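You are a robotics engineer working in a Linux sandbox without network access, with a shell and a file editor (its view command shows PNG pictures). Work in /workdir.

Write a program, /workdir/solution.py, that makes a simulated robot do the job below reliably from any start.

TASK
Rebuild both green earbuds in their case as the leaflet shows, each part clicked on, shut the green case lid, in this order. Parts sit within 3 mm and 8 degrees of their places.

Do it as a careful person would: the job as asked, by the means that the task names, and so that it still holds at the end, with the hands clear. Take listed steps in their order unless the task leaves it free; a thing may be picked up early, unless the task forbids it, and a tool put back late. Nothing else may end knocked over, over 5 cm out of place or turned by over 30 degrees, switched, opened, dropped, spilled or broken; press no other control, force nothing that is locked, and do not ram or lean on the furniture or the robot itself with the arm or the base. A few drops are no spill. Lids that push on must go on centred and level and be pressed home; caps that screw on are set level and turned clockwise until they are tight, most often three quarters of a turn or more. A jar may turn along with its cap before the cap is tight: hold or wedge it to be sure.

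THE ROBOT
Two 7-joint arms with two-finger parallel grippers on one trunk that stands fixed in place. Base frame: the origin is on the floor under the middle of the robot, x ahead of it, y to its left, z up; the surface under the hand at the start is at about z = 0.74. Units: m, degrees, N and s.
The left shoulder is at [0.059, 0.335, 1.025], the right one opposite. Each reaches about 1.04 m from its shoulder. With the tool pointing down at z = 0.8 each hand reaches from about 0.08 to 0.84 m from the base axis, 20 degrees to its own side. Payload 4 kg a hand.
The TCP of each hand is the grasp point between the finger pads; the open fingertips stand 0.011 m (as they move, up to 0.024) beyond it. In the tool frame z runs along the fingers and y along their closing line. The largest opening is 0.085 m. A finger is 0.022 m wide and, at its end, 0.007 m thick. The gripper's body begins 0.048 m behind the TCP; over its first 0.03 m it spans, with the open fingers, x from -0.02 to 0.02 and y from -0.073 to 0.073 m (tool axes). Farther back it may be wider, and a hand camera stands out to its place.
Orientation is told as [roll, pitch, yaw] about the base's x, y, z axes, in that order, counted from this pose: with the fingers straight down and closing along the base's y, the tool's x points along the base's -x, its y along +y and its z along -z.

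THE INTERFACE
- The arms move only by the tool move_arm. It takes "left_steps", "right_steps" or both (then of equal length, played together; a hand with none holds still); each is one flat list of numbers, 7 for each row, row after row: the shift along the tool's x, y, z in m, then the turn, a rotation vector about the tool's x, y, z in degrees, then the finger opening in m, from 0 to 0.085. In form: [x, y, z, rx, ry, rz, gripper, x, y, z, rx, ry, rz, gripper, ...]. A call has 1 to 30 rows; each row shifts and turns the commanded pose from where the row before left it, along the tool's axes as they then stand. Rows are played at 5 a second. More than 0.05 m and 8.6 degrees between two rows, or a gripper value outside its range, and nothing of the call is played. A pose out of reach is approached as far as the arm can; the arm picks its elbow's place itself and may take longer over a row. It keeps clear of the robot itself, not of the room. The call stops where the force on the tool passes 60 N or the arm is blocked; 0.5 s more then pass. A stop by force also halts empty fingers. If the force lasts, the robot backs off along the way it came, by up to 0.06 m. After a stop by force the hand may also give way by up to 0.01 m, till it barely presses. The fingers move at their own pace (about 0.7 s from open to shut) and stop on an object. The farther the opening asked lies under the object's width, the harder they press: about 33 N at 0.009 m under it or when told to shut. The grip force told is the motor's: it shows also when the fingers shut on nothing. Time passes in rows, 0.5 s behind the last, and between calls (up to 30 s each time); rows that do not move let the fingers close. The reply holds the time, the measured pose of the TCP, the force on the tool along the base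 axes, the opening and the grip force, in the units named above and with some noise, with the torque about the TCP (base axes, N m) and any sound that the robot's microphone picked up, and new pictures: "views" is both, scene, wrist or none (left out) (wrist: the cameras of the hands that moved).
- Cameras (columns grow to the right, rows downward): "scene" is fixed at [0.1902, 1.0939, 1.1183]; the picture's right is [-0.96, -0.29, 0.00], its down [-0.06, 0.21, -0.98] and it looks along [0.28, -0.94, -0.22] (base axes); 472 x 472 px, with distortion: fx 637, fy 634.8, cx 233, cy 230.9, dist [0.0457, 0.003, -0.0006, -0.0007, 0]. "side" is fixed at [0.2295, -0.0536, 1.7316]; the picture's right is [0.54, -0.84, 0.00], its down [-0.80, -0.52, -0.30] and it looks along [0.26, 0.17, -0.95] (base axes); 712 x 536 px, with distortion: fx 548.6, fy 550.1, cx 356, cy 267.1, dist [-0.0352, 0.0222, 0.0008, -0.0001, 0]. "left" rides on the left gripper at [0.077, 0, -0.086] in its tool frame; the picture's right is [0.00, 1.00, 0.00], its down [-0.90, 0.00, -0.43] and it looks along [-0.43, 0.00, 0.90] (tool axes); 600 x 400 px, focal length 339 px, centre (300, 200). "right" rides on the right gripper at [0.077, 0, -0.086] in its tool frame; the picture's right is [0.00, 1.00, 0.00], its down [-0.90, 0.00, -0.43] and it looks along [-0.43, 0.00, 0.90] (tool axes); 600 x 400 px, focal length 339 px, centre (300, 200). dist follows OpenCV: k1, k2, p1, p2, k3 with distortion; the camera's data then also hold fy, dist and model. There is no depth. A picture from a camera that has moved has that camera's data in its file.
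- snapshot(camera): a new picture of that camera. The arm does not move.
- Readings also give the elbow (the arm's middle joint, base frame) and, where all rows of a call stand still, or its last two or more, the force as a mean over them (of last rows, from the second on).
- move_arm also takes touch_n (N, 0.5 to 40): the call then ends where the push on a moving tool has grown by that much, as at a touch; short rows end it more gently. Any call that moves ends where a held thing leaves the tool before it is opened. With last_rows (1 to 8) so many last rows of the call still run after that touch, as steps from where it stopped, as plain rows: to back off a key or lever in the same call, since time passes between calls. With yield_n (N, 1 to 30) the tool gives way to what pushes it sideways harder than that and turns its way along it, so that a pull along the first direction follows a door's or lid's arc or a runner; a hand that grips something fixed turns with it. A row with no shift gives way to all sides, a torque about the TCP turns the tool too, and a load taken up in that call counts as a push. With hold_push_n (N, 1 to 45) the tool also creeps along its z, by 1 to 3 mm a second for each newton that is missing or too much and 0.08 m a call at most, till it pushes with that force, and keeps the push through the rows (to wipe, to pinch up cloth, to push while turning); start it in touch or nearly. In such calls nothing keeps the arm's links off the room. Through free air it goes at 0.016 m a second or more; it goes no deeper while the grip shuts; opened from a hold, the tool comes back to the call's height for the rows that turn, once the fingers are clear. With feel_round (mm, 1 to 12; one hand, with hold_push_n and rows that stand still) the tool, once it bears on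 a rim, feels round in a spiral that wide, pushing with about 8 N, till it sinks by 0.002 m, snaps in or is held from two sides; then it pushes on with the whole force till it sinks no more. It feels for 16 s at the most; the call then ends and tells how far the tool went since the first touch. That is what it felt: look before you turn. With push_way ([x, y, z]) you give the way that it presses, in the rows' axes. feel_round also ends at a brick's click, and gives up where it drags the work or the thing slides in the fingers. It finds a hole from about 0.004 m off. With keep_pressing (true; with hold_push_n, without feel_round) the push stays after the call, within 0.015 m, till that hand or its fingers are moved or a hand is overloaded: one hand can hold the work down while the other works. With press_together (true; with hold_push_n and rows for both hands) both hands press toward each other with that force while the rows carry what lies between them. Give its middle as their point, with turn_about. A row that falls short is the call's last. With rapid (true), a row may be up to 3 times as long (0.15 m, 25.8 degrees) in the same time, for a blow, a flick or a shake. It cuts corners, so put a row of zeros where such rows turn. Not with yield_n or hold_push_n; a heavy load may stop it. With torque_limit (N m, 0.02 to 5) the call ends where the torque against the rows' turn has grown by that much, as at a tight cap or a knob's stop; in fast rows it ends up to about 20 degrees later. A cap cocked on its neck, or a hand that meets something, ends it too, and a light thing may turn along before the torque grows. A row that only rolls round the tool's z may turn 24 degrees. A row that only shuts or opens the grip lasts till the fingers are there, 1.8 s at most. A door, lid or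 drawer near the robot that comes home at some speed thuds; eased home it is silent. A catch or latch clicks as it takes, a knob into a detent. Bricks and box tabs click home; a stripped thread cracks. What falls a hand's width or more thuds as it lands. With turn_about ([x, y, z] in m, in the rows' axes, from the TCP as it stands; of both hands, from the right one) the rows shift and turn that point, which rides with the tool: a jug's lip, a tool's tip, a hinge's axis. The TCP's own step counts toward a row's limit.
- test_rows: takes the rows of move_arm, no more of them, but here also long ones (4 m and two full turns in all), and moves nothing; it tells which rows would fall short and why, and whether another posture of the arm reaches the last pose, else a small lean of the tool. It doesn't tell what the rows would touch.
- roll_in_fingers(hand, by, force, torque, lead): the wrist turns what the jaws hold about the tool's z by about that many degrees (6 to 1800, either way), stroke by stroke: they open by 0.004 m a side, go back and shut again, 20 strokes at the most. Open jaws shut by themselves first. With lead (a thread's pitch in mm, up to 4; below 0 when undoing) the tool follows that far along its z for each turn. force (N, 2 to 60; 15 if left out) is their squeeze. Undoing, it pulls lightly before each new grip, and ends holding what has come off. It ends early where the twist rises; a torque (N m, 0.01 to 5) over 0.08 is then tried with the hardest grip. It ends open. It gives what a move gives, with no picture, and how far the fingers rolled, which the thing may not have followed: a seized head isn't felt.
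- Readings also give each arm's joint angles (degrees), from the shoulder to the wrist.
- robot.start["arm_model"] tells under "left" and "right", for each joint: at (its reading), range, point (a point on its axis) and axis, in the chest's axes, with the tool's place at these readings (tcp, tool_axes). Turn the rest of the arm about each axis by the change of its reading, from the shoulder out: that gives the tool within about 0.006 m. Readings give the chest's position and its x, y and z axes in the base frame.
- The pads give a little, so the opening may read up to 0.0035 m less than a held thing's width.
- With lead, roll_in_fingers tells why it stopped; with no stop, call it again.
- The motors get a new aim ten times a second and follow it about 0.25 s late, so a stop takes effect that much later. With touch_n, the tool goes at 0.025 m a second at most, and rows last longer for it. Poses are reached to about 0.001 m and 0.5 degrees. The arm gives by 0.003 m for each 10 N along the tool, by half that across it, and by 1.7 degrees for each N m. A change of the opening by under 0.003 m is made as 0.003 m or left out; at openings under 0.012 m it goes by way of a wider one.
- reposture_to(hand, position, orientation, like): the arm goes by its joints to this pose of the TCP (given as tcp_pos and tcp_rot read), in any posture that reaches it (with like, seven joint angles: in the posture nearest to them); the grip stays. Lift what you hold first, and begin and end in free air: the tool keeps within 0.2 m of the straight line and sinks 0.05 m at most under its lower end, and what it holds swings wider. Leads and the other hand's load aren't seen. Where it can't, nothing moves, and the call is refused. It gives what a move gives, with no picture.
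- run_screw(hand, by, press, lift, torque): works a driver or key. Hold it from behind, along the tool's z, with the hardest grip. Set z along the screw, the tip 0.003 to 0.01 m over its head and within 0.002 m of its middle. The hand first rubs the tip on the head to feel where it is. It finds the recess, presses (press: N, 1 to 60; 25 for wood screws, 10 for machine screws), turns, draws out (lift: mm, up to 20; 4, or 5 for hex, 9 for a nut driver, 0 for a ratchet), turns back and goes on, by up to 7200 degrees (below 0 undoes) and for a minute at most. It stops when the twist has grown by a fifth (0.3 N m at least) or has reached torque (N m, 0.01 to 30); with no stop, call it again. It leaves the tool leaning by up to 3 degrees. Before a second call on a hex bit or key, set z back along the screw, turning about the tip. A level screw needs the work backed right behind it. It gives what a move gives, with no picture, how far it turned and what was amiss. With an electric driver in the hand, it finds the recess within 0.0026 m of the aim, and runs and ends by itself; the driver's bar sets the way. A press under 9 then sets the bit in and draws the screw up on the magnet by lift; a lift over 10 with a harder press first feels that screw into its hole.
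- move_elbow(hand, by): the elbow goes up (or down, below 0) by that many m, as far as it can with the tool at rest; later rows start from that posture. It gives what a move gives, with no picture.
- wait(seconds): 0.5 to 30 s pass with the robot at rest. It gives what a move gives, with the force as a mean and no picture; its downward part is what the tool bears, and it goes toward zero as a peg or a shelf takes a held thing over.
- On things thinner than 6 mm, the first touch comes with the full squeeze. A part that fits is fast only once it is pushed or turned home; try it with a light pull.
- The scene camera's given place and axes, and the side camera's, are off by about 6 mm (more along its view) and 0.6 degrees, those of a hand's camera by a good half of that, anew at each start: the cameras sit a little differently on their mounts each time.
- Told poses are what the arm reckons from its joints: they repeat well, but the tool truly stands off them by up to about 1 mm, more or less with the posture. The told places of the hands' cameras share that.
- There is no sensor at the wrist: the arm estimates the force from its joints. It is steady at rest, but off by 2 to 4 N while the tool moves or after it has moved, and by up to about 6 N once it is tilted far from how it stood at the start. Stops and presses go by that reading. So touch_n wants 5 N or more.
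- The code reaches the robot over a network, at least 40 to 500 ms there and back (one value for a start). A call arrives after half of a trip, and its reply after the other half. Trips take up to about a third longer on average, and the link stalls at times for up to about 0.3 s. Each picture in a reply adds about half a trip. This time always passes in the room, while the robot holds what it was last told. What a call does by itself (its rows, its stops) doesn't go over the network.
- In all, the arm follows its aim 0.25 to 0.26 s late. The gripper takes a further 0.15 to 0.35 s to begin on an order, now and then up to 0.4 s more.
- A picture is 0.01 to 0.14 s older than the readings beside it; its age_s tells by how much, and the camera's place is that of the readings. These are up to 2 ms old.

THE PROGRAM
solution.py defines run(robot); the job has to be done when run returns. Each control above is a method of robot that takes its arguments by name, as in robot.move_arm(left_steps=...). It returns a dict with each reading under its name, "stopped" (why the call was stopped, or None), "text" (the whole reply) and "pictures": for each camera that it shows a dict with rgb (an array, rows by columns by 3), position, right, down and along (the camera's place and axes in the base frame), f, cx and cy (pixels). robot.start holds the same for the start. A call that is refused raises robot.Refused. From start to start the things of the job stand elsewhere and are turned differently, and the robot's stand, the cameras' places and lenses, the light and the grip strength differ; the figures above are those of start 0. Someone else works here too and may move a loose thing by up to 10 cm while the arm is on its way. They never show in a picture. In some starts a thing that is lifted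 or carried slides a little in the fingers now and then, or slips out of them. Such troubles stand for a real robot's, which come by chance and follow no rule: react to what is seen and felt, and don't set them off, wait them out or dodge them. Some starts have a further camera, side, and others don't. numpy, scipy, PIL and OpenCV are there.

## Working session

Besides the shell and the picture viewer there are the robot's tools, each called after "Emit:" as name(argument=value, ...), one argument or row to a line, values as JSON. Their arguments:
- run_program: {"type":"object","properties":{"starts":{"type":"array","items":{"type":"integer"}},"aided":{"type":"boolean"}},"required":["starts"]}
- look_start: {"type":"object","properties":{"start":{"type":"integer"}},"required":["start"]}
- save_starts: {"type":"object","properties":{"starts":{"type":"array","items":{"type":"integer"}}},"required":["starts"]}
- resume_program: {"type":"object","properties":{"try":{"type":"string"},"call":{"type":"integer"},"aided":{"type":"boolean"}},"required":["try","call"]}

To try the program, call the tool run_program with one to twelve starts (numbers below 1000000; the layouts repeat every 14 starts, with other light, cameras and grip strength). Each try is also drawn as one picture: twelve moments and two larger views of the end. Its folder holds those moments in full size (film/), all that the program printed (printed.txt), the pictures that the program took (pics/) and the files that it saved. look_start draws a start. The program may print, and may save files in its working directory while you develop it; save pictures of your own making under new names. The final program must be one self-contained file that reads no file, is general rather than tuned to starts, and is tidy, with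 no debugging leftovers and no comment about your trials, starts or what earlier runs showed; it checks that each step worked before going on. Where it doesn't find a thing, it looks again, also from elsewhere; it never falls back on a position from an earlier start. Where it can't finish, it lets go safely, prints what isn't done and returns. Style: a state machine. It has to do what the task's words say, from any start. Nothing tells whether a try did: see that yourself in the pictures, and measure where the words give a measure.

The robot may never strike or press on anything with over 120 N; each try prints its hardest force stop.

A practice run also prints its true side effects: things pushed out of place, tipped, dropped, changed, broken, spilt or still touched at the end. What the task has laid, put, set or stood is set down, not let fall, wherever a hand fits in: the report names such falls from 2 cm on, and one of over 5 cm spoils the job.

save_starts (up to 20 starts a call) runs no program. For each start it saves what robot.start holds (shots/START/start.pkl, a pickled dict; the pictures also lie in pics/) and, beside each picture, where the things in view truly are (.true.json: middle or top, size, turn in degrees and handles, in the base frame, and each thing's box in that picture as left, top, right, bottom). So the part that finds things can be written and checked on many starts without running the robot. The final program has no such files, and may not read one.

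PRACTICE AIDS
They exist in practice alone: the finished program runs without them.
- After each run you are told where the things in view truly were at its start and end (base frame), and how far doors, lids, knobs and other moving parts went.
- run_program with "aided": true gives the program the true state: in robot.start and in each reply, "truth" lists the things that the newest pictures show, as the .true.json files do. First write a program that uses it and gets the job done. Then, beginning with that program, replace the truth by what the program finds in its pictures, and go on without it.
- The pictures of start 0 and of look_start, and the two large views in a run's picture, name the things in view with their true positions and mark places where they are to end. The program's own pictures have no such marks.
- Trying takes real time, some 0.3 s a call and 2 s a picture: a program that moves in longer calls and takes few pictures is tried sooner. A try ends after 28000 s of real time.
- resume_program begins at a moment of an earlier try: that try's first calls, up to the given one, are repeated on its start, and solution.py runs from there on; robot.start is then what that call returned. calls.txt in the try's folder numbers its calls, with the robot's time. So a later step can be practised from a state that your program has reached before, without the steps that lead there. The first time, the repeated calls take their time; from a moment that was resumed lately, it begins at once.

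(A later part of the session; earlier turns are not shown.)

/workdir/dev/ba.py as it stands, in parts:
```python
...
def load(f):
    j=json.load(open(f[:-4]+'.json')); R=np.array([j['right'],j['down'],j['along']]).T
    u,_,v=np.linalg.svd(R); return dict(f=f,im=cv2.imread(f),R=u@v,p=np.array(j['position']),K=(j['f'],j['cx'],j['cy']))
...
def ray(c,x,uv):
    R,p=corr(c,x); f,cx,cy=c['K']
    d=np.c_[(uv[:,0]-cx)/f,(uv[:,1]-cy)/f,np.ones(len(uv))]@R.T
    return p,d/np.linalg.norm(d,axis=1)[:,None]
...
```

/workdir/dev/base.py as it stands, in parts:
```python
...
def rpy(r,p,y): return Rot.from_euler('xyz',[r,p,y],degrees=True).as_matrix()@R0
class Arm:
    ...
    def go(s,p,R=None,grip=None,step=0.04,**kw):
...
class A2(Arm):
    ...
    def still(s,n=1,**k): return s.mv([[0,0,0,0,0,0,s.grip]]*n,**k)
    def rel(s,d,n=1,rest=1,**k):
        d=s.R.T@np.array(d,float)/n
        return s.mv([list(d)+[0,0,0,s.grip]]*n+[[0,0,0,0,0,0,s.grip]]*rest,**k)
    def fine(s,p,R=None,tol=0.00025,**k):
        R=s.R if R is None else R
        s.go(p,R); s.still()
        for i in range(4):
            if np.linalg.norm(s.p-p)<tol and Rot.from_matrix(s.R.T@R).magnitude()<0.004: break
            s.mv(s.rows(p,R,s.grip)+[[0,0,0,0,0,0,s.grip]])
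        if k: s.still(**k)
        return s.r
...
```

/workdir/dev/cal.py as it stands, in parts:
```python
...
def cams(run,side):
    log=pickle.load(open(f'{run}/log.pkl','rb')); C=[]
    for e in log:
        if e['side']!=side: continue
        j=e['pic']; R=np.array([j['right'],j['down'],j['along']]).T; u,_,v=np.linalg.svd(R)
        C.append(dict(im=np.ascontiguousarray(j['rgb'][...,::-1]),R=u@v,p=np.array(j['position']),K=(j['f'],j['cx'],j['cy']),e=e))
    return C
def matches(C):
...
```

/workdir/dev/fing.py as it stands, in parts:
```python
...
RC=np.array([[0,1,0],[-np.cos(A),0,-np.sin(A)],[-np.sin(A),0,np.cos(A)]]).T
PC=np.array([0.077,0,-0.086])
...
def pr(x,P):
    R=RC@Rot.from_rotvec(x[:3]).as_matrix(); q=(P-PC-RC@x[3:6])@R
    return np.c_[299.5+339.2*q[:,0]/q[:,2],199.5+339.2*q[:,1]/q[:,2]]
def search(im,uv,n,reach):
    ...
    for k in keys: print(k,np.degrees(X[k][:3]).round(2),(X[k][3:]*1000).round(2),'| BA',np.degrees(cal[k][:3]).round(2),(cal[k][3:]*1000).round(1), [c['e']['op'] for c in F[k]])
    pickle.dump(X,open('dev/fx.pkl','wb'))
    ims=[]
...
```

View /workdir/v/a.png

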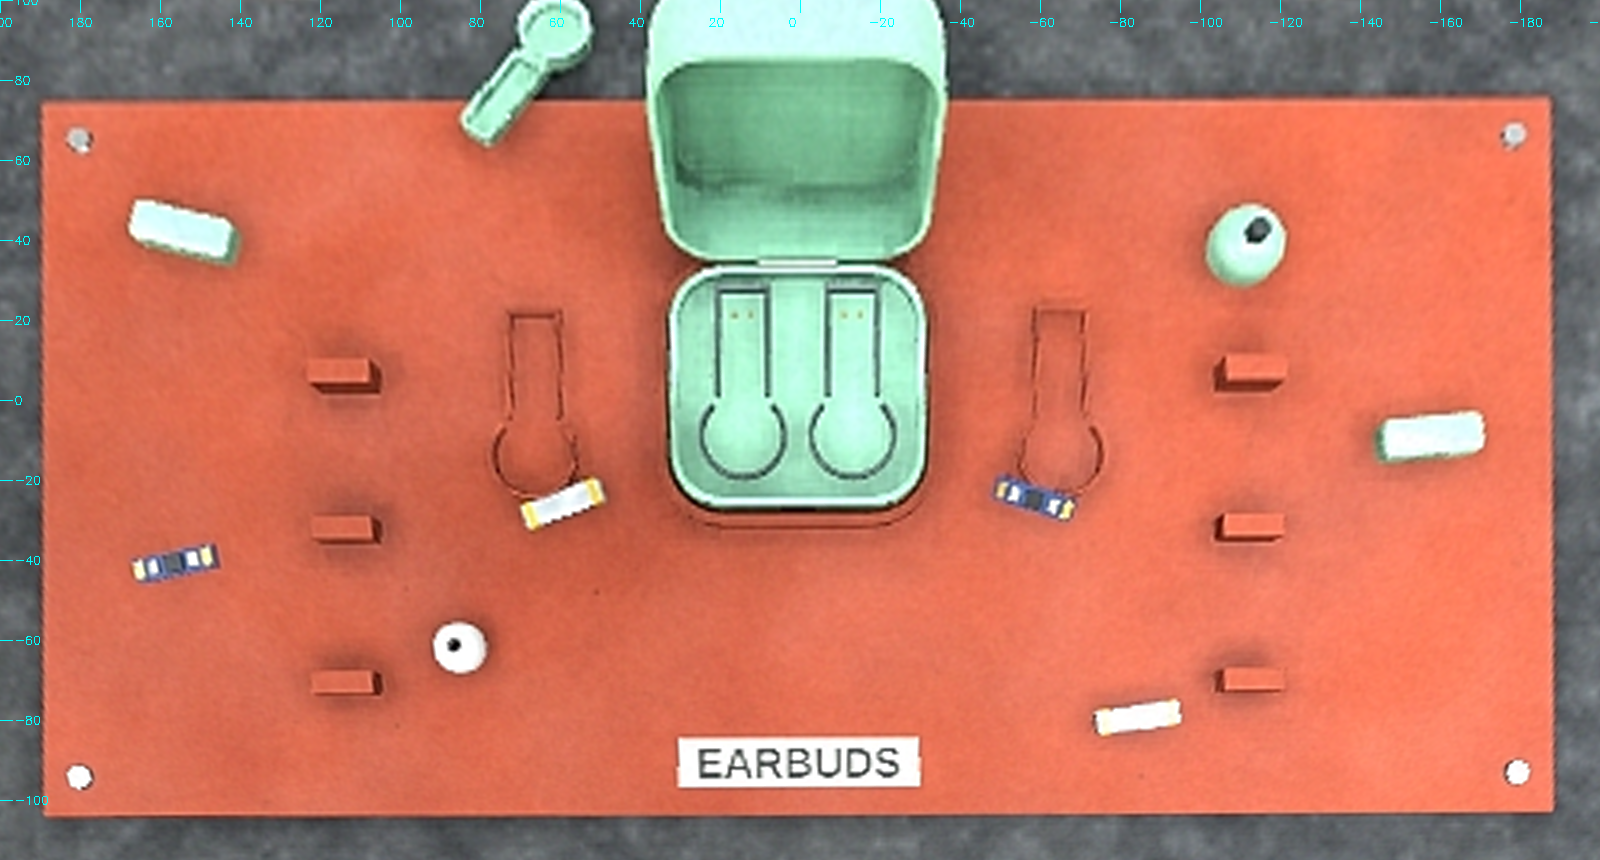

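```bash
cd /workdir; cat > dev/glob_fit.py <<'E'
import sys; sys.path.insert(0,'dev')
from fing import *
from scipy.sparse import lil_matrix
CASE={2:(0.558,0.03),12:(0.558,-0.02),14:(0.608,0.03),22:(0.558,-0.12)}
G=dict(mx0=-104,mx1=75,my=189,lx0=-96.5,lx1=-84.5,ly=30,lz=4.2,cx=30,cy=32,cr=14,cz=13,rim=1.8,px0=-70.5,px1=-32.5,px2=6,py=112,pw0=2.5,pw1=2.5,pw2=3,pl=7.3,pz=11,
  wy=13.5,wx=-11.3,wr=10.1,ww=6.1,we=25,wz=12,ny=66,nx=-13.7,nz=7)
names=list(G)
def line(a,b,n):
    a,b=np.array(a,float),np.array(b,float); return a+np.linspace(.12,.88,n)[:,None]*(b-a),np.tile((b-a)/np.linalg.norm(b-a),(n,1))
def arc(c,r,a0,a1,n):
    t=np.radians(np.linspace(a0,a1,n)); z=0*t
    return np.array(c)+r*np.c_[np.cos(t),np.sin(t),z],np.c_[-np.sin(t),np.cos(t),z]
def rect(x0,x1,y0,y1,z,nx,ny): return [line((x0,y0,z),(x1,y0,z),nx),line((x1,y0,z),(x1,y1,z),ny),line((x1,y1,z),(x0,y1,z),nx),line((x0,y1,z),(x0,y0,z),ny)]
def model(g):
    g=type('G',(),dict(zip(names,g))); E=[]
    E+=[(e,0) for e in rect(g.mx0,g.mx1,-g.my,g.my,4,15,30)]
    E+=[(e,1) for e in rect(g.lx0,g.lx1,-g.ly,g.ly,g.lz,3,8)]
    for d,k in ((0,2),(g.rim,3)):
        a,b,r=g.cx-g.cr,g.cy-g.cr,g.cr-d
        for sx,sy,a0 in ((1,1,0),(-1,1,90),(-1,-1,180),(1,-1,270)): E.append((arc((sx*a,sy*b,g.cz),r,a0+10,a0+80,4),k))
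        E+=[(line((a,b+r,g.cz),(-a,b+r,g.cz),6),k),(line((-a,-b-r,g.cz),(a,-b-r,g.cz),6),k),(line((-a-r,b,g.cz),(-a-r,-b,g.cz),6),k)]
    for s in (1,-1):
        for x,w in ((g.px0,g.pw0),(g.px1,g.pw1),(g.px2,g.pw2)): E+=[(e,4) for e in rect(x-w,x+w,s*g.py-g.pl,s*g.py+g.pl,g.pz,2,3)]
    P=np.vstack([e[0][0] for e in E]); D=np.vstack([e[0][1] for e in E]); K=np.concatenate([[e[1]]*len(e[0][0]) for e in E])
    return P/1000,D,K
def pcam(c,x,t,mode):
    R=c['R']@Rot.from_rotvec(x[:3]).as_matrix()
    if mode==0: p=c['p']+c['R']@x[3:6]
    else:
        Rt=c['R']@RC.T; p=c['e']['p']+Rt@(PC+RC@x[3:6])
    return R,p+t
def pw(R,p,P):
    q=(P-p)@R; return np.c_[299.5+339.2*q[:,0]/q[:,2],199.5+339.2*q[:,1]/q[:,2]]
if __name__=='__main__':
  mode=int(sys.argv[1])
  cal=pickle.load(open('dev/cal.pkl','rb')); keys=list(cal)
  V=[(j,k,c) for j,k in enumerate(keys) for c in cams(f'runs/007_start{k[0]}',k[1]) if c['e']['tag']=='view']
  g0=np.array(list(G.values()),float); ng=len(g0)
  v=np.concatenate([g0/1000]+[cal[k] for k in keys]+[np.zeros(3*len(V))])
  def un(v): return v[:ng]*1000,v[ng:ng+48].reshape(8,6),v[ng+48:].reshape(-1,3)
  for reach in (12,8,5,3,2,2):
    g,X,T=un(v); P,D,K=model(g); obs=[]
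    for (j,k,c),t in zip(V,T):
        R,p=pcam(c,X[j],t,mode); W=P+[*CASE[k[0]],0.74]; uv=pw(R,p,W); tt=pw(R,p,W+D*1e-4)-uv; tt/=np.linalg.norm(tt,axis=1)[:,None]; n=np.c_[tt[:,1],-tt[:,0]]
        ok=(uv[:,0]>8)&(uv[:,0]<592)&(uv[:,1]>8)&(uv[:,1]<392)&~((uv[:,1]>235)&(np.abs(uv[:,0]-300)>100))
        if reach>4: ok&=K<2
        q,w=search(c['im'].astype('f4'),uv,n,reach); ok&=w>20; obs.append((ok,q[ok],n[ok]))
    def res(v):
        g,X,T=un(v); P,D,K=model(g); out=[]
        for (j,k,c),t,(ok,q,n) in zip(V,T,obs):
            R,p=pcam(c,X[j],t,mode); out.append(np.sum((pw(R,p,P[ok]+[*CASE[k[0]],0.74])-q)*n,1))
        return np.concatenate(out+[T.ravel()/0.002,(g-g0)/(5 if reach<9 else .1)])
    N=sum(o[0].sum() for o in obs); S=lil_matrix((N+3*len(V)+ng,len(v)),dtype=int); a=0
    for i,((j,k,c),o) in enumerate(zip(V,obs)):
        b=a+o[0].sum(); S[a:b,:ng]=1; S[a:b,ng+6*j:ng+6*j+6]=1; S[a:b,ng+48+3*i:ng+51+3*i]=1; a=b
    for i in range(3*len(V)): S[N+i,ng+48+i]=1
    for i in range(ng): S[N+3*len(V)+i,i]=1
    v=least_squares(res,v,jac_sparsity=S,loss='soft_l1',f_scale=reach/10,x_scale=1e-3,max_nfev=12).x
  g,X,T=un(v); r=res(v)[:N]; KK=np.concatenate([K[o[0]] for o in obs])
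  print({n:round(a,2) for n,a in zip(names[:21],g.tolist())}); print([np.median(np.abs(r[KK==i])).round(2) for i in range(5)],'T std',(T.std(0)*1000).round(2))
  for k,x in zip(keys,X): print(k,np.degrees(x[:3]).round(2),(x[3:]*1000).round(2))
  print((T[:10]*1000).round(1).tolist())
  pickle.dump((dict(zip(keys,X)),T),open(f'dev/gx{mode}.pkl','wb'))
E
python3 dev/glob_fit.py 0 > v/o0.txt & python3 dev/glob_fit.py 1 > v/o1.txt; wait; cat v/o0.txt v/o1.txt
```

```text
{'mx0': -104.84, 'mx1': 74.8, 'my': 189.7, 'lx0': -98.1, 'lx1': -85.76, 'ly': 30.15, 'lz': 4.7, 'cx': 29.19, 'cy': 31.16, 'cr': 13.33, 'cz': 12.88, 'rim': 0.0, 'px0': -71.96, 'px1': -34.03, 'px2': 4.76, 'py': 111.9, 'pw0': 2.71, 'pw1': 2.73, 'pw2': 2.97, 'pl': 7.28, 'pz': 11.2}
[np.float64(0.08), np.float64(0.12), np.float64(0.11), np.float64(0.11), np.float64(0.22)] T std [0.58 0.45 0.57]
(2, 'left') [-0.15  0.23  0.  ] [ 1.17  0.57 -9.38]
(2, 'right') [ 0.19 -0.11 -0.21] [-1.72 -1.32 -1.22]
(12, 'left') [-0.15 -0.12 -0.23] [ 1.21 -1.8   4.45]
(12, 'right') [0.37 0.03 0.13] [1.53 3.6  6.26]
(14, 'left') [0.13 0.28 0.03] [-2.03  0.96 -0.82]
(14, 'right') [ 0.35 -0.05  0.02] [1.59 0.96 2.68]
(22, 'left') [-0.11 -0.1   0.17] [-2.12 -0.32 -9.06]
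(22, 'right') [ 0.14 -0.04 -0.11] [-2.38  0.8  -1.46]
[[-0.3, -0.7, 0.0], [-0.1, -0.6, -0.2], [-0.6, -0.5, 0.0], [-0.5, -0.5, 0.1], [-0.1, -0.2, 0.0], [-0.4, 0.1, -0.0], [-1.1, 0.2, 0.0], [-1.6, -0.0, -0.2], [-1.8, -0.1, 0.2], [-1.0, 0.2, -0.1]]
{'mx0': -104.9, 'mx1': 74.84, 'my': 189.8, 'lx0': -98.15, 'lx1': -85.81, 'ly': 30.17, 'lz': 4.7, 'cx': 29.21, 'cy': 31.18, 'cr': 13.34, 'cz': 12.89, 'rim': 0.0, 'px0': -72.0, 'px1': -34.05, 'px2': 4.74, 'py': 111.96, 'pw0': 2.71, 'pw1': 2.73, 'pw2': 2.96, 'pl': 7.28, 'pz': 11.21}
[np.float64(0.08), np.float64(0.12), np.float64(0.11), np.float64(0.11), np.float64(0.22)] T std [0.53 0.4  0.57]
(2, 'left') [-0.15  0.24  0.  ] [ 1.02  0.77 -8.75]
(2, 'right') [ 0.19 -0.1  -0.21] [-1.6  -1.22 -1.94]
(12, 'left') [-0.15 -0.12 -0.23] [ 1.16 -1.47  4.26]
(12, 'right') [0.37 0.03 0.13] [1.18 3.64 5.49]
(14, 'left') [0.13 0.28 0.03] [-2.21  1.08 -1.03]
(14, 'right') [ 0.35 -0.05  0.02] [1.84 1.19 1.99]
(22, 'left') [-0.11 -0.1   0.17] [-2.26  0.02 -8.55]
(22, 'right') [ 0.14 -0.04 -0.11] [-2.83  1.16 -2.1 ]
[[-0.2, -0.7, -0.1], [-0.0, -1.0, -0.0], [-0.3, -0.7, 0.1], [-0.0, -0.8, -0.0], [-0.0, -0.4, -0.0], [-0.6, -0.3, -0.2], [-1.1, 0.1, -0.1], [-1.6, -0.4, 0.1], [-1.8, -0.8, 0.1], [-1.0, 0.1, 0.1]]
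```

```bash
cd /workdir; cat > dev/fing2.py <<'E'
import sys; sys.path.insert(0,'dev')
from fing import *
def edges(o,m,zt):
    e,t,L,w,w2,ta,tb=m
    E=[]
    for s in (1,-1):
        yi,yo=s*(o/2+e),s*(o/2+t)
        E+=[((w,yi+s*0.0015,zt),(w,yo,zt),5,0),((w,yo,zt),(w,yo+s*ta,zt-L),14,1),((-w2,yi,zt-0.002),(-w2,yi+s*tb,zt-L),14,3),((w,yi+s*0.002,zt-L),(w,yo,zt-L),4,4)]
    P=[];D=[];K=[]
    for a,b,n,k in E:
        a,b=np.array(a),np.array(b); t=np.linspace(.12,.88,n)[:,None]; P.append(a+t*(b-a)); D.append(np.tile((b-a)/np.linalg.norm(b-a),(n,1))); K+=[k]*n
    return np.vstack(P),np.vstack(D),np.array(K)
cal=pickle.load(open('dev/gx1.pkl','rb'))[0]; keys=list(cal)
F={k:[c for c in cams(f'runs/007_start{k[0]}',k[1]) if c['e']['tag']=='finger'] for k in keys}
m=np.array([0,0.0067,0.035,0.011,0.011,0,0]); zts=np.array([0.0113,0.0222,0.0243,0.0246]); X={k:cal[k].copy() for k in keys}
OP=[0.085,0.045,0.022,0.012]
for it,reach in enumerate((6,5,4,3,2,2,2)):
    obs={}
    for k in keys:
        for i,c in enumerate(F[k]):
            P,D,K=edges(c['e']['op'],m,zts[i]); uv=pr(X[k],P); t=pr(X[k],P+D*1e-4)-uv; t/=np.linalg.norm(t,axis=1)[:,None]; n=np.c_[t[:,1],-t[:,0]]
            q,w=search(c['im'].astype('f4'),uv,n,reach); obs[k,i]=(q,n,np.clip(w/40,0,1))
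    def one(k,x,mm,zz,sel=range(4)):
        out=[]
        for i in sel:
            P,D,K=edges(F[k][i]['e']['op'],mm,zz[i]); q,n,w=obs[k,i]; out.append(w*np.sum((pr(x,P)-q)*n,1))
        return np.concatenate(out)
    def res(v):
        mm=v[:7].copy(); mm[4]=0.011
        return np.concatenate([one(k,v[11+6*j:17+6*j],mm,v[7:11]) for j,k in enumerate(keys)]+[(v[11+6*j:17+6*j]-cal[k])/np.repeat([0.0005,0.002],3) for j,k in enumerate(keys)]+[(v[:11]-np.r_[m,zts])])
    v=least_squares(res,np.concatenate([m,zts]+[X[k] for k in keys]),loss='soft_l1',f_scale=0.3,x_scale=1e-3).x
    m=v[:7]; zts=v[7:11]; X={k:v[11+6*j:17+6*j] for j,k in enumerate(keys)}
print((m*1000).round(2),(zts*1000).round(2)); r=res(v)[:8*4*74].reshape(8,4,74)
for kk in (0,1,3,4): print(kk,np.median(r[:,:,K==kk],axis=(0,2)).round(2),np.median(np.abs(r[:,:,K==kk])).round(2))
for k in keys:
    x=least_squares(lambda x:one(k,x,m,zts,(0,2)),X[k],loss='cauchy',f_scale=0.3,x_scale=1e-3).x
    print(k,np.degrees(X[k][:3]-cal[k][:3]).round(2),((X[k]-cal[k])[3:]*1000).round(2),'| alone',np.degrees(x[:3]-cal[k][:3]).round(2),((x-X[k])[3:]*1000).round(2))
pickle.dump(X,open('dev/fx.pkl','wb'))
E
python3 dev/fing2.py
```

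```text
[9.000e-02 6.590e+00 3.395e+01 1.104e+01 1.100e+01 1.200e-01 2.000e-02] [ 7.18 18.03 20.32 20.57]
0 [ 0.03 -0.06 -0.01  0.03] 0.09
1 [-0.01  0.01  0.03 -0.01] 0.16
3 [-0.04 -0.02  0.01  0.08] 0.17
4 [0.   0.   0.   0.01] 0.1
(2, 'left') [-0.    0.    0.05] [-0.08  0.72  0.23] | alone [-0.06 -0.01  0.09] [ 0.07 -0.1   0.1 ]
(2, 'right') [0.   0.   0.03] [ 0.08 -0.07 -0.05] | alone [-0.02 -0.02  0.07] [ 0.06 -0.02  0.09]
(12, 'left') [-0.    0.    0.02] [0.48 0.04 0.02] | alone [-0.07  0.01  0.05] [ 0.01 -0.11  0.01]
(12, 'right') [0. 0. 0.] [ 0.04 -0.45 -0.07] | alone [-0.02  0.03 -0.  ] [-0.06 -0.04 -0.02]
(14, 'left') [ 0.   -0.   -0.04] [ 0.07  0.19 -0.08] | alone [ 0.13 -0.03 -0.08] [ 0.03  0.23 -0.02]
(14, 'right') [-0.01 -0.   -0.01] [-0.01  0.    0.1 ] | alone [-0.18 -0.03 -0.02] [ 0.03 -0.29  0.09]
(22, 'left') [ 0. -0. -0.] [0.12 0.32 0.02] | alone [ 0.05 -0.03 -0.03] [ 0.02  0.09 -0.04]
(22, 'right') [-0.  0.  0.] [ 0.18 -0.25 -0.  ] | alone [-0.1  -0.01  0.03] [ 0.04 -0.2  -0.04]
```

```bash
cd /workdir; python3 - <<'E'
import sys; sys.path.insert(0,'dev')
from cal import *
import pickle
x=np.load('dev/x0.npy')
C=[load(f) for f in sorted(glob.glob('runs/002_start0/pics/*left.png'))[1:7]]
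M=matches(C); P=[]
for i,j,a,b in M:
    p,d=ray(C[i],x,a); q,e=ray(C[j],x,b)
    for u,v in zip(d,e):
        t=np.linalg.lstsq(np.c_[u,-v],q-p,rcond=None)[0]; A=p+t[0]*u; B=q+t[1]*v
        if np.linalg.norm(A-B)<0.002 and A[2]>0.76 and 0.7<A[0]<0.9: P.append((A+B)/2)
P=np.array(P)
for _ in range(4):
    c=P.mean(0); n=np.linalg.svd(P-c,full_matrices=False)[2][2]; r=(P-c)@n; P=P[np.abs(r)<2*r.std()]
print(len(P),c,n,'lean from horizontal',np.degrees(np.arccos(abs(n[2]))))
def hit(cam,uv):
    p,d=ray(cam,x,np.array([uv],float)); return (p+d[0]*((c-p)@n)/(d[0]@n)).round(4)
print(hit(C[3],(82,67)),hit(C[3],(565,98)))
s=load('start0/pics/000_side.png') if 0 else None
import json
j=json.load(open('shots/0/pics/000_side.json')); R=np.array([j['right'],j['down'],j['along']]).T
for uv in ((350+1185/4,412/4),(350+772/4,942/4),(350+78/4,482/4)):
    d=R@np.array([(uv[0]-j['cx'])/j['f'],(uv[1]-j['cy'])/j['f'],1]); p=np.array(j['position']); print((p+d*((c-p)@n)/(d@n)).round(4))
# bottom edge of the leaflet relative to the case in all layouts
for i in range(14):
    d=pickle.load(open(f'shots/{i}/start.pkl','rb')); t=[t for t in json.load(open(f'shots/{i}/pics/000_side.true.json'))['things'] if 'pivot' in t][0]['pivot']; out=[]
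    for s in ('left','right'):
        k=d['pictures'][s]; R=np.array([k['right'],k['down'],k['along']]).T; im=k['rgb'].astype(float)
        w=((im.min(2)>110)&(im[...,2]>0.85*im[...,0])&(np.abs(im[...,1]-im[...,0])<15)).astype('u1'); w=cv2.morphologyEx(w,cv2.MORPH_OPEN,np.ones((9,9)))
        v,u=np.nonzero(w); D=np.c_[(u-300)/339.2,(v-200)/339.2,np.ones(len(u))]@R.T; G=k['position']+D*((0.74-k['position'][2])/D[:,2:])
        G=G-[t[0]-0.03,t[1],0]; G=G[(G[:,0]>0.08)&(np.abs(G[:,1])<0.2)]
        out.append([round(float(G[np.abs(G[:,1]-y)<0.01,0].min()),3) if (np.abs(G[:,1]-y)<0.01).any() else None for y in (-0.12,0,0.12)])
    print(i,out)
E
cat dev/base.py > solution.py; cat >> solution.py <<'E'
def run(robot):
    L=A2(robot,'left'); L.grip=0.012
    for roll,pitch in ((0,0),(0,10),(0,-10),(0,-20),(0,-30),(0,-40),(0,25),(0,45),(0,60),(0,0),(15,0),(30,0),(0,0)):
        R=rpy(roll,pitch,90); tip=np.array([0.40,0.12,0.74])
        L.go([L.p[0],L.p[1],0.80]); L.go(tip+[0,0,0.05]-R[:,2]*0.024,R); L.fine(tip+[0,0,0.016]-R[:,2]*0.024,R)
        r=L.rel([0,0,-0.024],24,0,touch_n=6); L.still(2); r=L.rel([0,0,-0.001],1,2)
        h=L.p[2]-0.74; c=-L.R[2,2]; s=np.sqrt(1-c*c)
        print(roll,pitch,'h',round(h*1000,1),'lever if tip is 24.7:',round((h-0.0247*c)/max(s,1e-3)*1000,1),r['left_wrist_force'],r['left_opening'])
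    L.go([L.p[0],L.p[1],0.80])
E
```

```text
1029 [0.80929614 0.05250958 0.83730211] [-0.86723209  0.06765908  0.49328566] lean from horizontal 60.443231513285596
[ 0.7409 -0.1497  0.7448] [0.7738 0.2708 0.7449]
[ 0.8887 -0.1577  1.0058]
[ 0.7423 -0.1491  0.7471]
[0.7748 0.2666 0.7473]
0 [[0.139, 0.149, 0.158], [0.154, 0.28, 0.163]]
1 [[0.166, 0.179, 0.203], [0.275, 0.186, None]]
2 [[0.138, 0.187, 0.144], [0.158, 0.178, None]]
3 [[None, None, None], [None, 0.182, 0.311]]
4 [[0.184, 0.182, 0.282], [0.217, 0.315, 0.177]]
5 [[0.187, 0.191, 0.195], [0.168, 0.285, 0.176]]
6 [[0.128, 0.281, 0.142], [0.138, 0.146, 0.154]]
7 [[0.173, 0.147, 0.131], [0.151, 0.229, 0.122]]
8 [[0.161, 0.272, 0.144], [0.159, 0.146, 0.129]]
9 [[0.191, 0.15, 0.164], [0.14, 0.391, 0.16]]
10 [[0.138, 0.29, 0.111], [0.144, 0.133, 0.119]]
11 [[0.42, 0.161, 0.165], [0.147, 0.239, 0.16]]
12 [[0.199, 0.219, 0.145], [0.227, 0.379, 0.131]]
13 [[0.164, 0.306, 0.159], [0.165, 0.161, 0.268]]
```

Emit:
run_program(
  starts=[10],
  aided=true,
)

```text
start 10: the program ran to its end; ended at 188 s after 144 calls; force stops 0; side effects: none; picture: runs/008_start10/film.png
truly, at the start (base frame, m): earbud body middle [0.525, 0.134, 0.745], turned 107.0 degrees; earbud body middle [0.458, -0.024, 0.742], turned 177.0 degrees; stick battery middle [0.54, -0.014, 0.746], turned -94.0 degrees; stem board middle [0.549, 0.06, 0.745], turned -101.0 degrees; stem lid middle [0.603, 0.036, 0.747], turned -73.0 degrees; earbud speaker middle [0.475, -0.132, 0.743], turned -125.0 degrees; earbud dome middle [0.587, 0.086, 0.751], turned -66.0 degrees; soft ear tip middle [0.62, 0.151, 0.744], turned 133.0 degrees; stick battery middle [0.641, -0.177, 0.746], turned -95.0 degrees; stem board middle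 [0.586, -0.15, 0.747], turned -107.0 degrees; stem lid middle [0.607, -0.218, 0.747], turned -85.0 degrees; earbud speaker middle [0.562, -0.276, 0.743], turned 132.0 degrees; earbud dome middle [0.538, -0.165, 0.751], turned -137.0 degrees; soft ear tip middle [0.413, -0.159, 0.744], turned -97.0 degrees; green case lid middle [0.661, -0.07, 0.777], turned to 106.0 degrees (shut 0.0, open 106.0); green earbud case middle [0.608, -0.07, 0.748], turned -90.0 degrees
truly, at the end (base frame, m): earbud body middle [0.525, 0.134, 0.745], turned 107.0 degrees; earbud body middle [0.458, -0.024, 0.742], turned 177.0 degrees; stick battery middle [0.54, -0.014, 0.746], turned -94.0 degrees; stem board middle [0.549, 0.06, 0.745], turned -101.0 degrees; stem lid middle [0.603, 0.036, 0.747], turned -73.0 degrees; earbud speaker middle [0.475, -0.132, 0.743], turned -125.0 degrees; earbud dome middle [0.587, 0.086, 0.751], turned -66.0 degrees; soft ear tip middle [0.62, 0.151, 0.744], turned 133.0 degrees; stick battery middle [0.641, -0.177, 0.746], turned -95.0 degrees; stem board middle [0.586, -0.15, 0.747], turned -107.0 degrees; stem lid middle [0.607, -0.218, 0.747], turned -85.0 degrees; earbud speaker middle [0.562, -0.276, 0.743], turned 132.0 degrees; earbud dome middle [0.538, -0.165, 0.751], turned -137.0 degrees; soft ear tip middle [0.413, -0.159, 0.744], turned -97.0 degrees; green case lid middle [0.661, -0.07, 0.777], turned to 106.0 degrees (shut 0.0, open 106.0); green earbud case middle [0.608, -0.07, 0.748], turned -90.0 degrees
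truly, parts that move: green case lid turns from 0 (shut) to 106 (open) degrees: 106 at the start, 106 to 106 on the way, 106 at the end
0 0 h 24.1 lever if tip is 24.7: -600.0 [-1.0, -0.5, 0.8] 0.0124
0 10 h 26.0 lever if tip is 24.7: 9.5 [-1.5, -2.2, 1.6] 0.0124
0 -10 h 26.0 lever if tip is 24.7: 9.8 [-0.2, -0.1, 2.8] 0.0124
0 -20 h 26.7 lever if tip is 24.7: 10.2 [-0.4, -0.3, 2.0] 0.0124
0 -30 h 26.8 lever if tip is 24.7: 10.8 [-1.0, -1.2, 1.6] 0.0124
0 -40 h 25.8 lever if tip is 24.7: 10.7 [-0.5, 0.0, 1.4] 0.0124
0 25 h 26.7 lever if tip is 24.7: 10.2 [-1.5, -0.5, 4.2] 0.0124
0 45 h 25.2 lever if tip is 24.7: 10.9 [0.9, -1.6, 2.6] 0.0124
0 60 h 21.9 lever if tip is 24.7: 11.1 [0.6, -0.6, 1.5] 0.0124
0 0 h 24.6 lever if tip is 24.7: -18.1 [0.6, -1.1, 1.6] 0.0124
15 0 h 26.6 lever if tip is 24.7: 10.6 [-1.3, -2.1, 1.6] 0.0124
30 0 h 26.5 lever if tip is 24.7: 10.3 [-0.4, -1.5, 3.1] 0.0124
0 0 h 24.5 lever if tip is 24.7: -114.6 [-0.7, -1.3, 1.8] 0.0124
```

```bash
cd /workdir; ls; ls dev runs v | head -150; cat dev/base.py
```

```text
dev
pics
runs
shots
solution.py
start0
v
dev:
ba.py
base.py
cal.pkl
cal.py
fing.py
fing2.py
fx.pkl
glob_fit.py
gx0.pkl
gx1.pkl
mos.py
x0.npy

runs:
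002_start0
003_start0
004_start0
005_start0
006_start0
007_start12
007_start14
007_start2
007_start22
008_start10

v:
a.png
all_left.png
all_right.png
b.png
c.png
leaf.png
o0.txt
o1.txt
import numpy as np, cv2, pickle, json
from scipy.spatial.transform import Rotation as Rot
R0=np.diag([-1.,1.,-1.])
def rpy(r,p,y): return Rot.from_euler('xyz',[r,p,y],degrees=True).as_matrix()@R0
class Arm:
    def __init__(s,robot,side):
        s.robot=robot; s.side=side; s.read(robot.start); s.grip=0.085
    def read(s,r):
        s.r=r; s.p=np.array(r[s.side+'_tcp_pos']); s.R=rpy(*r[s.side+'_tcp_rot'])
    def rows(s,p,R,grip,step=0.04,ang=8):
        d=np.array(p)-s.p; rv=Rot.from_matrix(s.R.T@R).as_rotvec()
        n=max(1,int(np.ceil(max(np.linalg.norm(d)/step,np.degrees(np.linalg.norm(rv))/ang))))
        out=[]
        for i in range(n):
            Ri=s.R@Rot.from_rotvec(rv*i/n).as_matrix()
            out.append(list(Ri.T@d/n)+list(np.degrees(rv)/n)+[grip])
        return out
    def go(s,p,R=None,grip=None,step=0.04,**kw):
        if R is None: R=s.R
        if grip is not None: s.grip=grip
        rows=s.rows(p,R,s.grip,step)
        while rows:
            ch,rows=rows[:30],rows[30:]
            k=dict(kw)
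            if rows: k.pop('views',None)
            r=s.robot.move_arm(**{s.side+'_steps':[float(v) for row in ch for v in row]},**k)
            s.read(r)
            if r['stopped']: print('STOP',r['stopped']); break
        return r
    def cam_to(s,target,dist,R,**kw):
        along=R@np.array([-0.428,0,0.9038]); c=np.array(target)-dist*along
        p=c-R@np.array([0.077,0,-0.086])
        return s.go(p,R,**kw)
TIP=0.0246
def show(tag,r,s='left'):
    snd={k:v for k,v in r.items() if 'sound' in k or 'hear' in k}
    print(tag,r['time'],r[s+'_tcp_pos'],r[s+'_tcp_rot'],r[s+'_wrist_force'],r[s+'_opening'],r[s+'_grip_force'],(r['stopped'] or '')[:60],snd or '')
class A2(Arm):
    def mv(s,rows,**k):
        r=s.robot.move_arm(**{s.side+'_steps':[float(v) for row in rows for v in row]},**k); s.read(r); return r
    def still(s,n=1,**k): return s.mv([[0,0,0,0,0,0,s.grip]]*n,**k)
    def rel(s,d,n=1,rest=1,**k):
        d=s.R.T@np.array(d,float)/n
        return s.mv([list(d)+[0,0,0,s.grip]]*n+[[0,0,0,0,0,0,s.grip]]*rest,**k)
    def fine(s,p,R=None,tol=0.00025,**k):
        R=s.R if R is None else R
        s.go(p,R); s.still()
        for i in range(4):
            if np.linalg.norm(s.p-p)<tol and Rot.from_matrix(s.R.T@R).magnitude()<0.004: break
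            s.mv(s.rows(p,R,s.grip)+[[0,0,0,0,0,0,s.grip]])
        if k: s.still(**k)
        return s.r
    def set(s,g):
        s.grip=g; s.still(1); return s.still(1)
def find(r,name,near):
    c=[t for t in r['truth'] if t['name']==name]
    return min(c,key=lambda t:np.linalg.norm(np.array(t['centre'][:2])-near[:2]))
```

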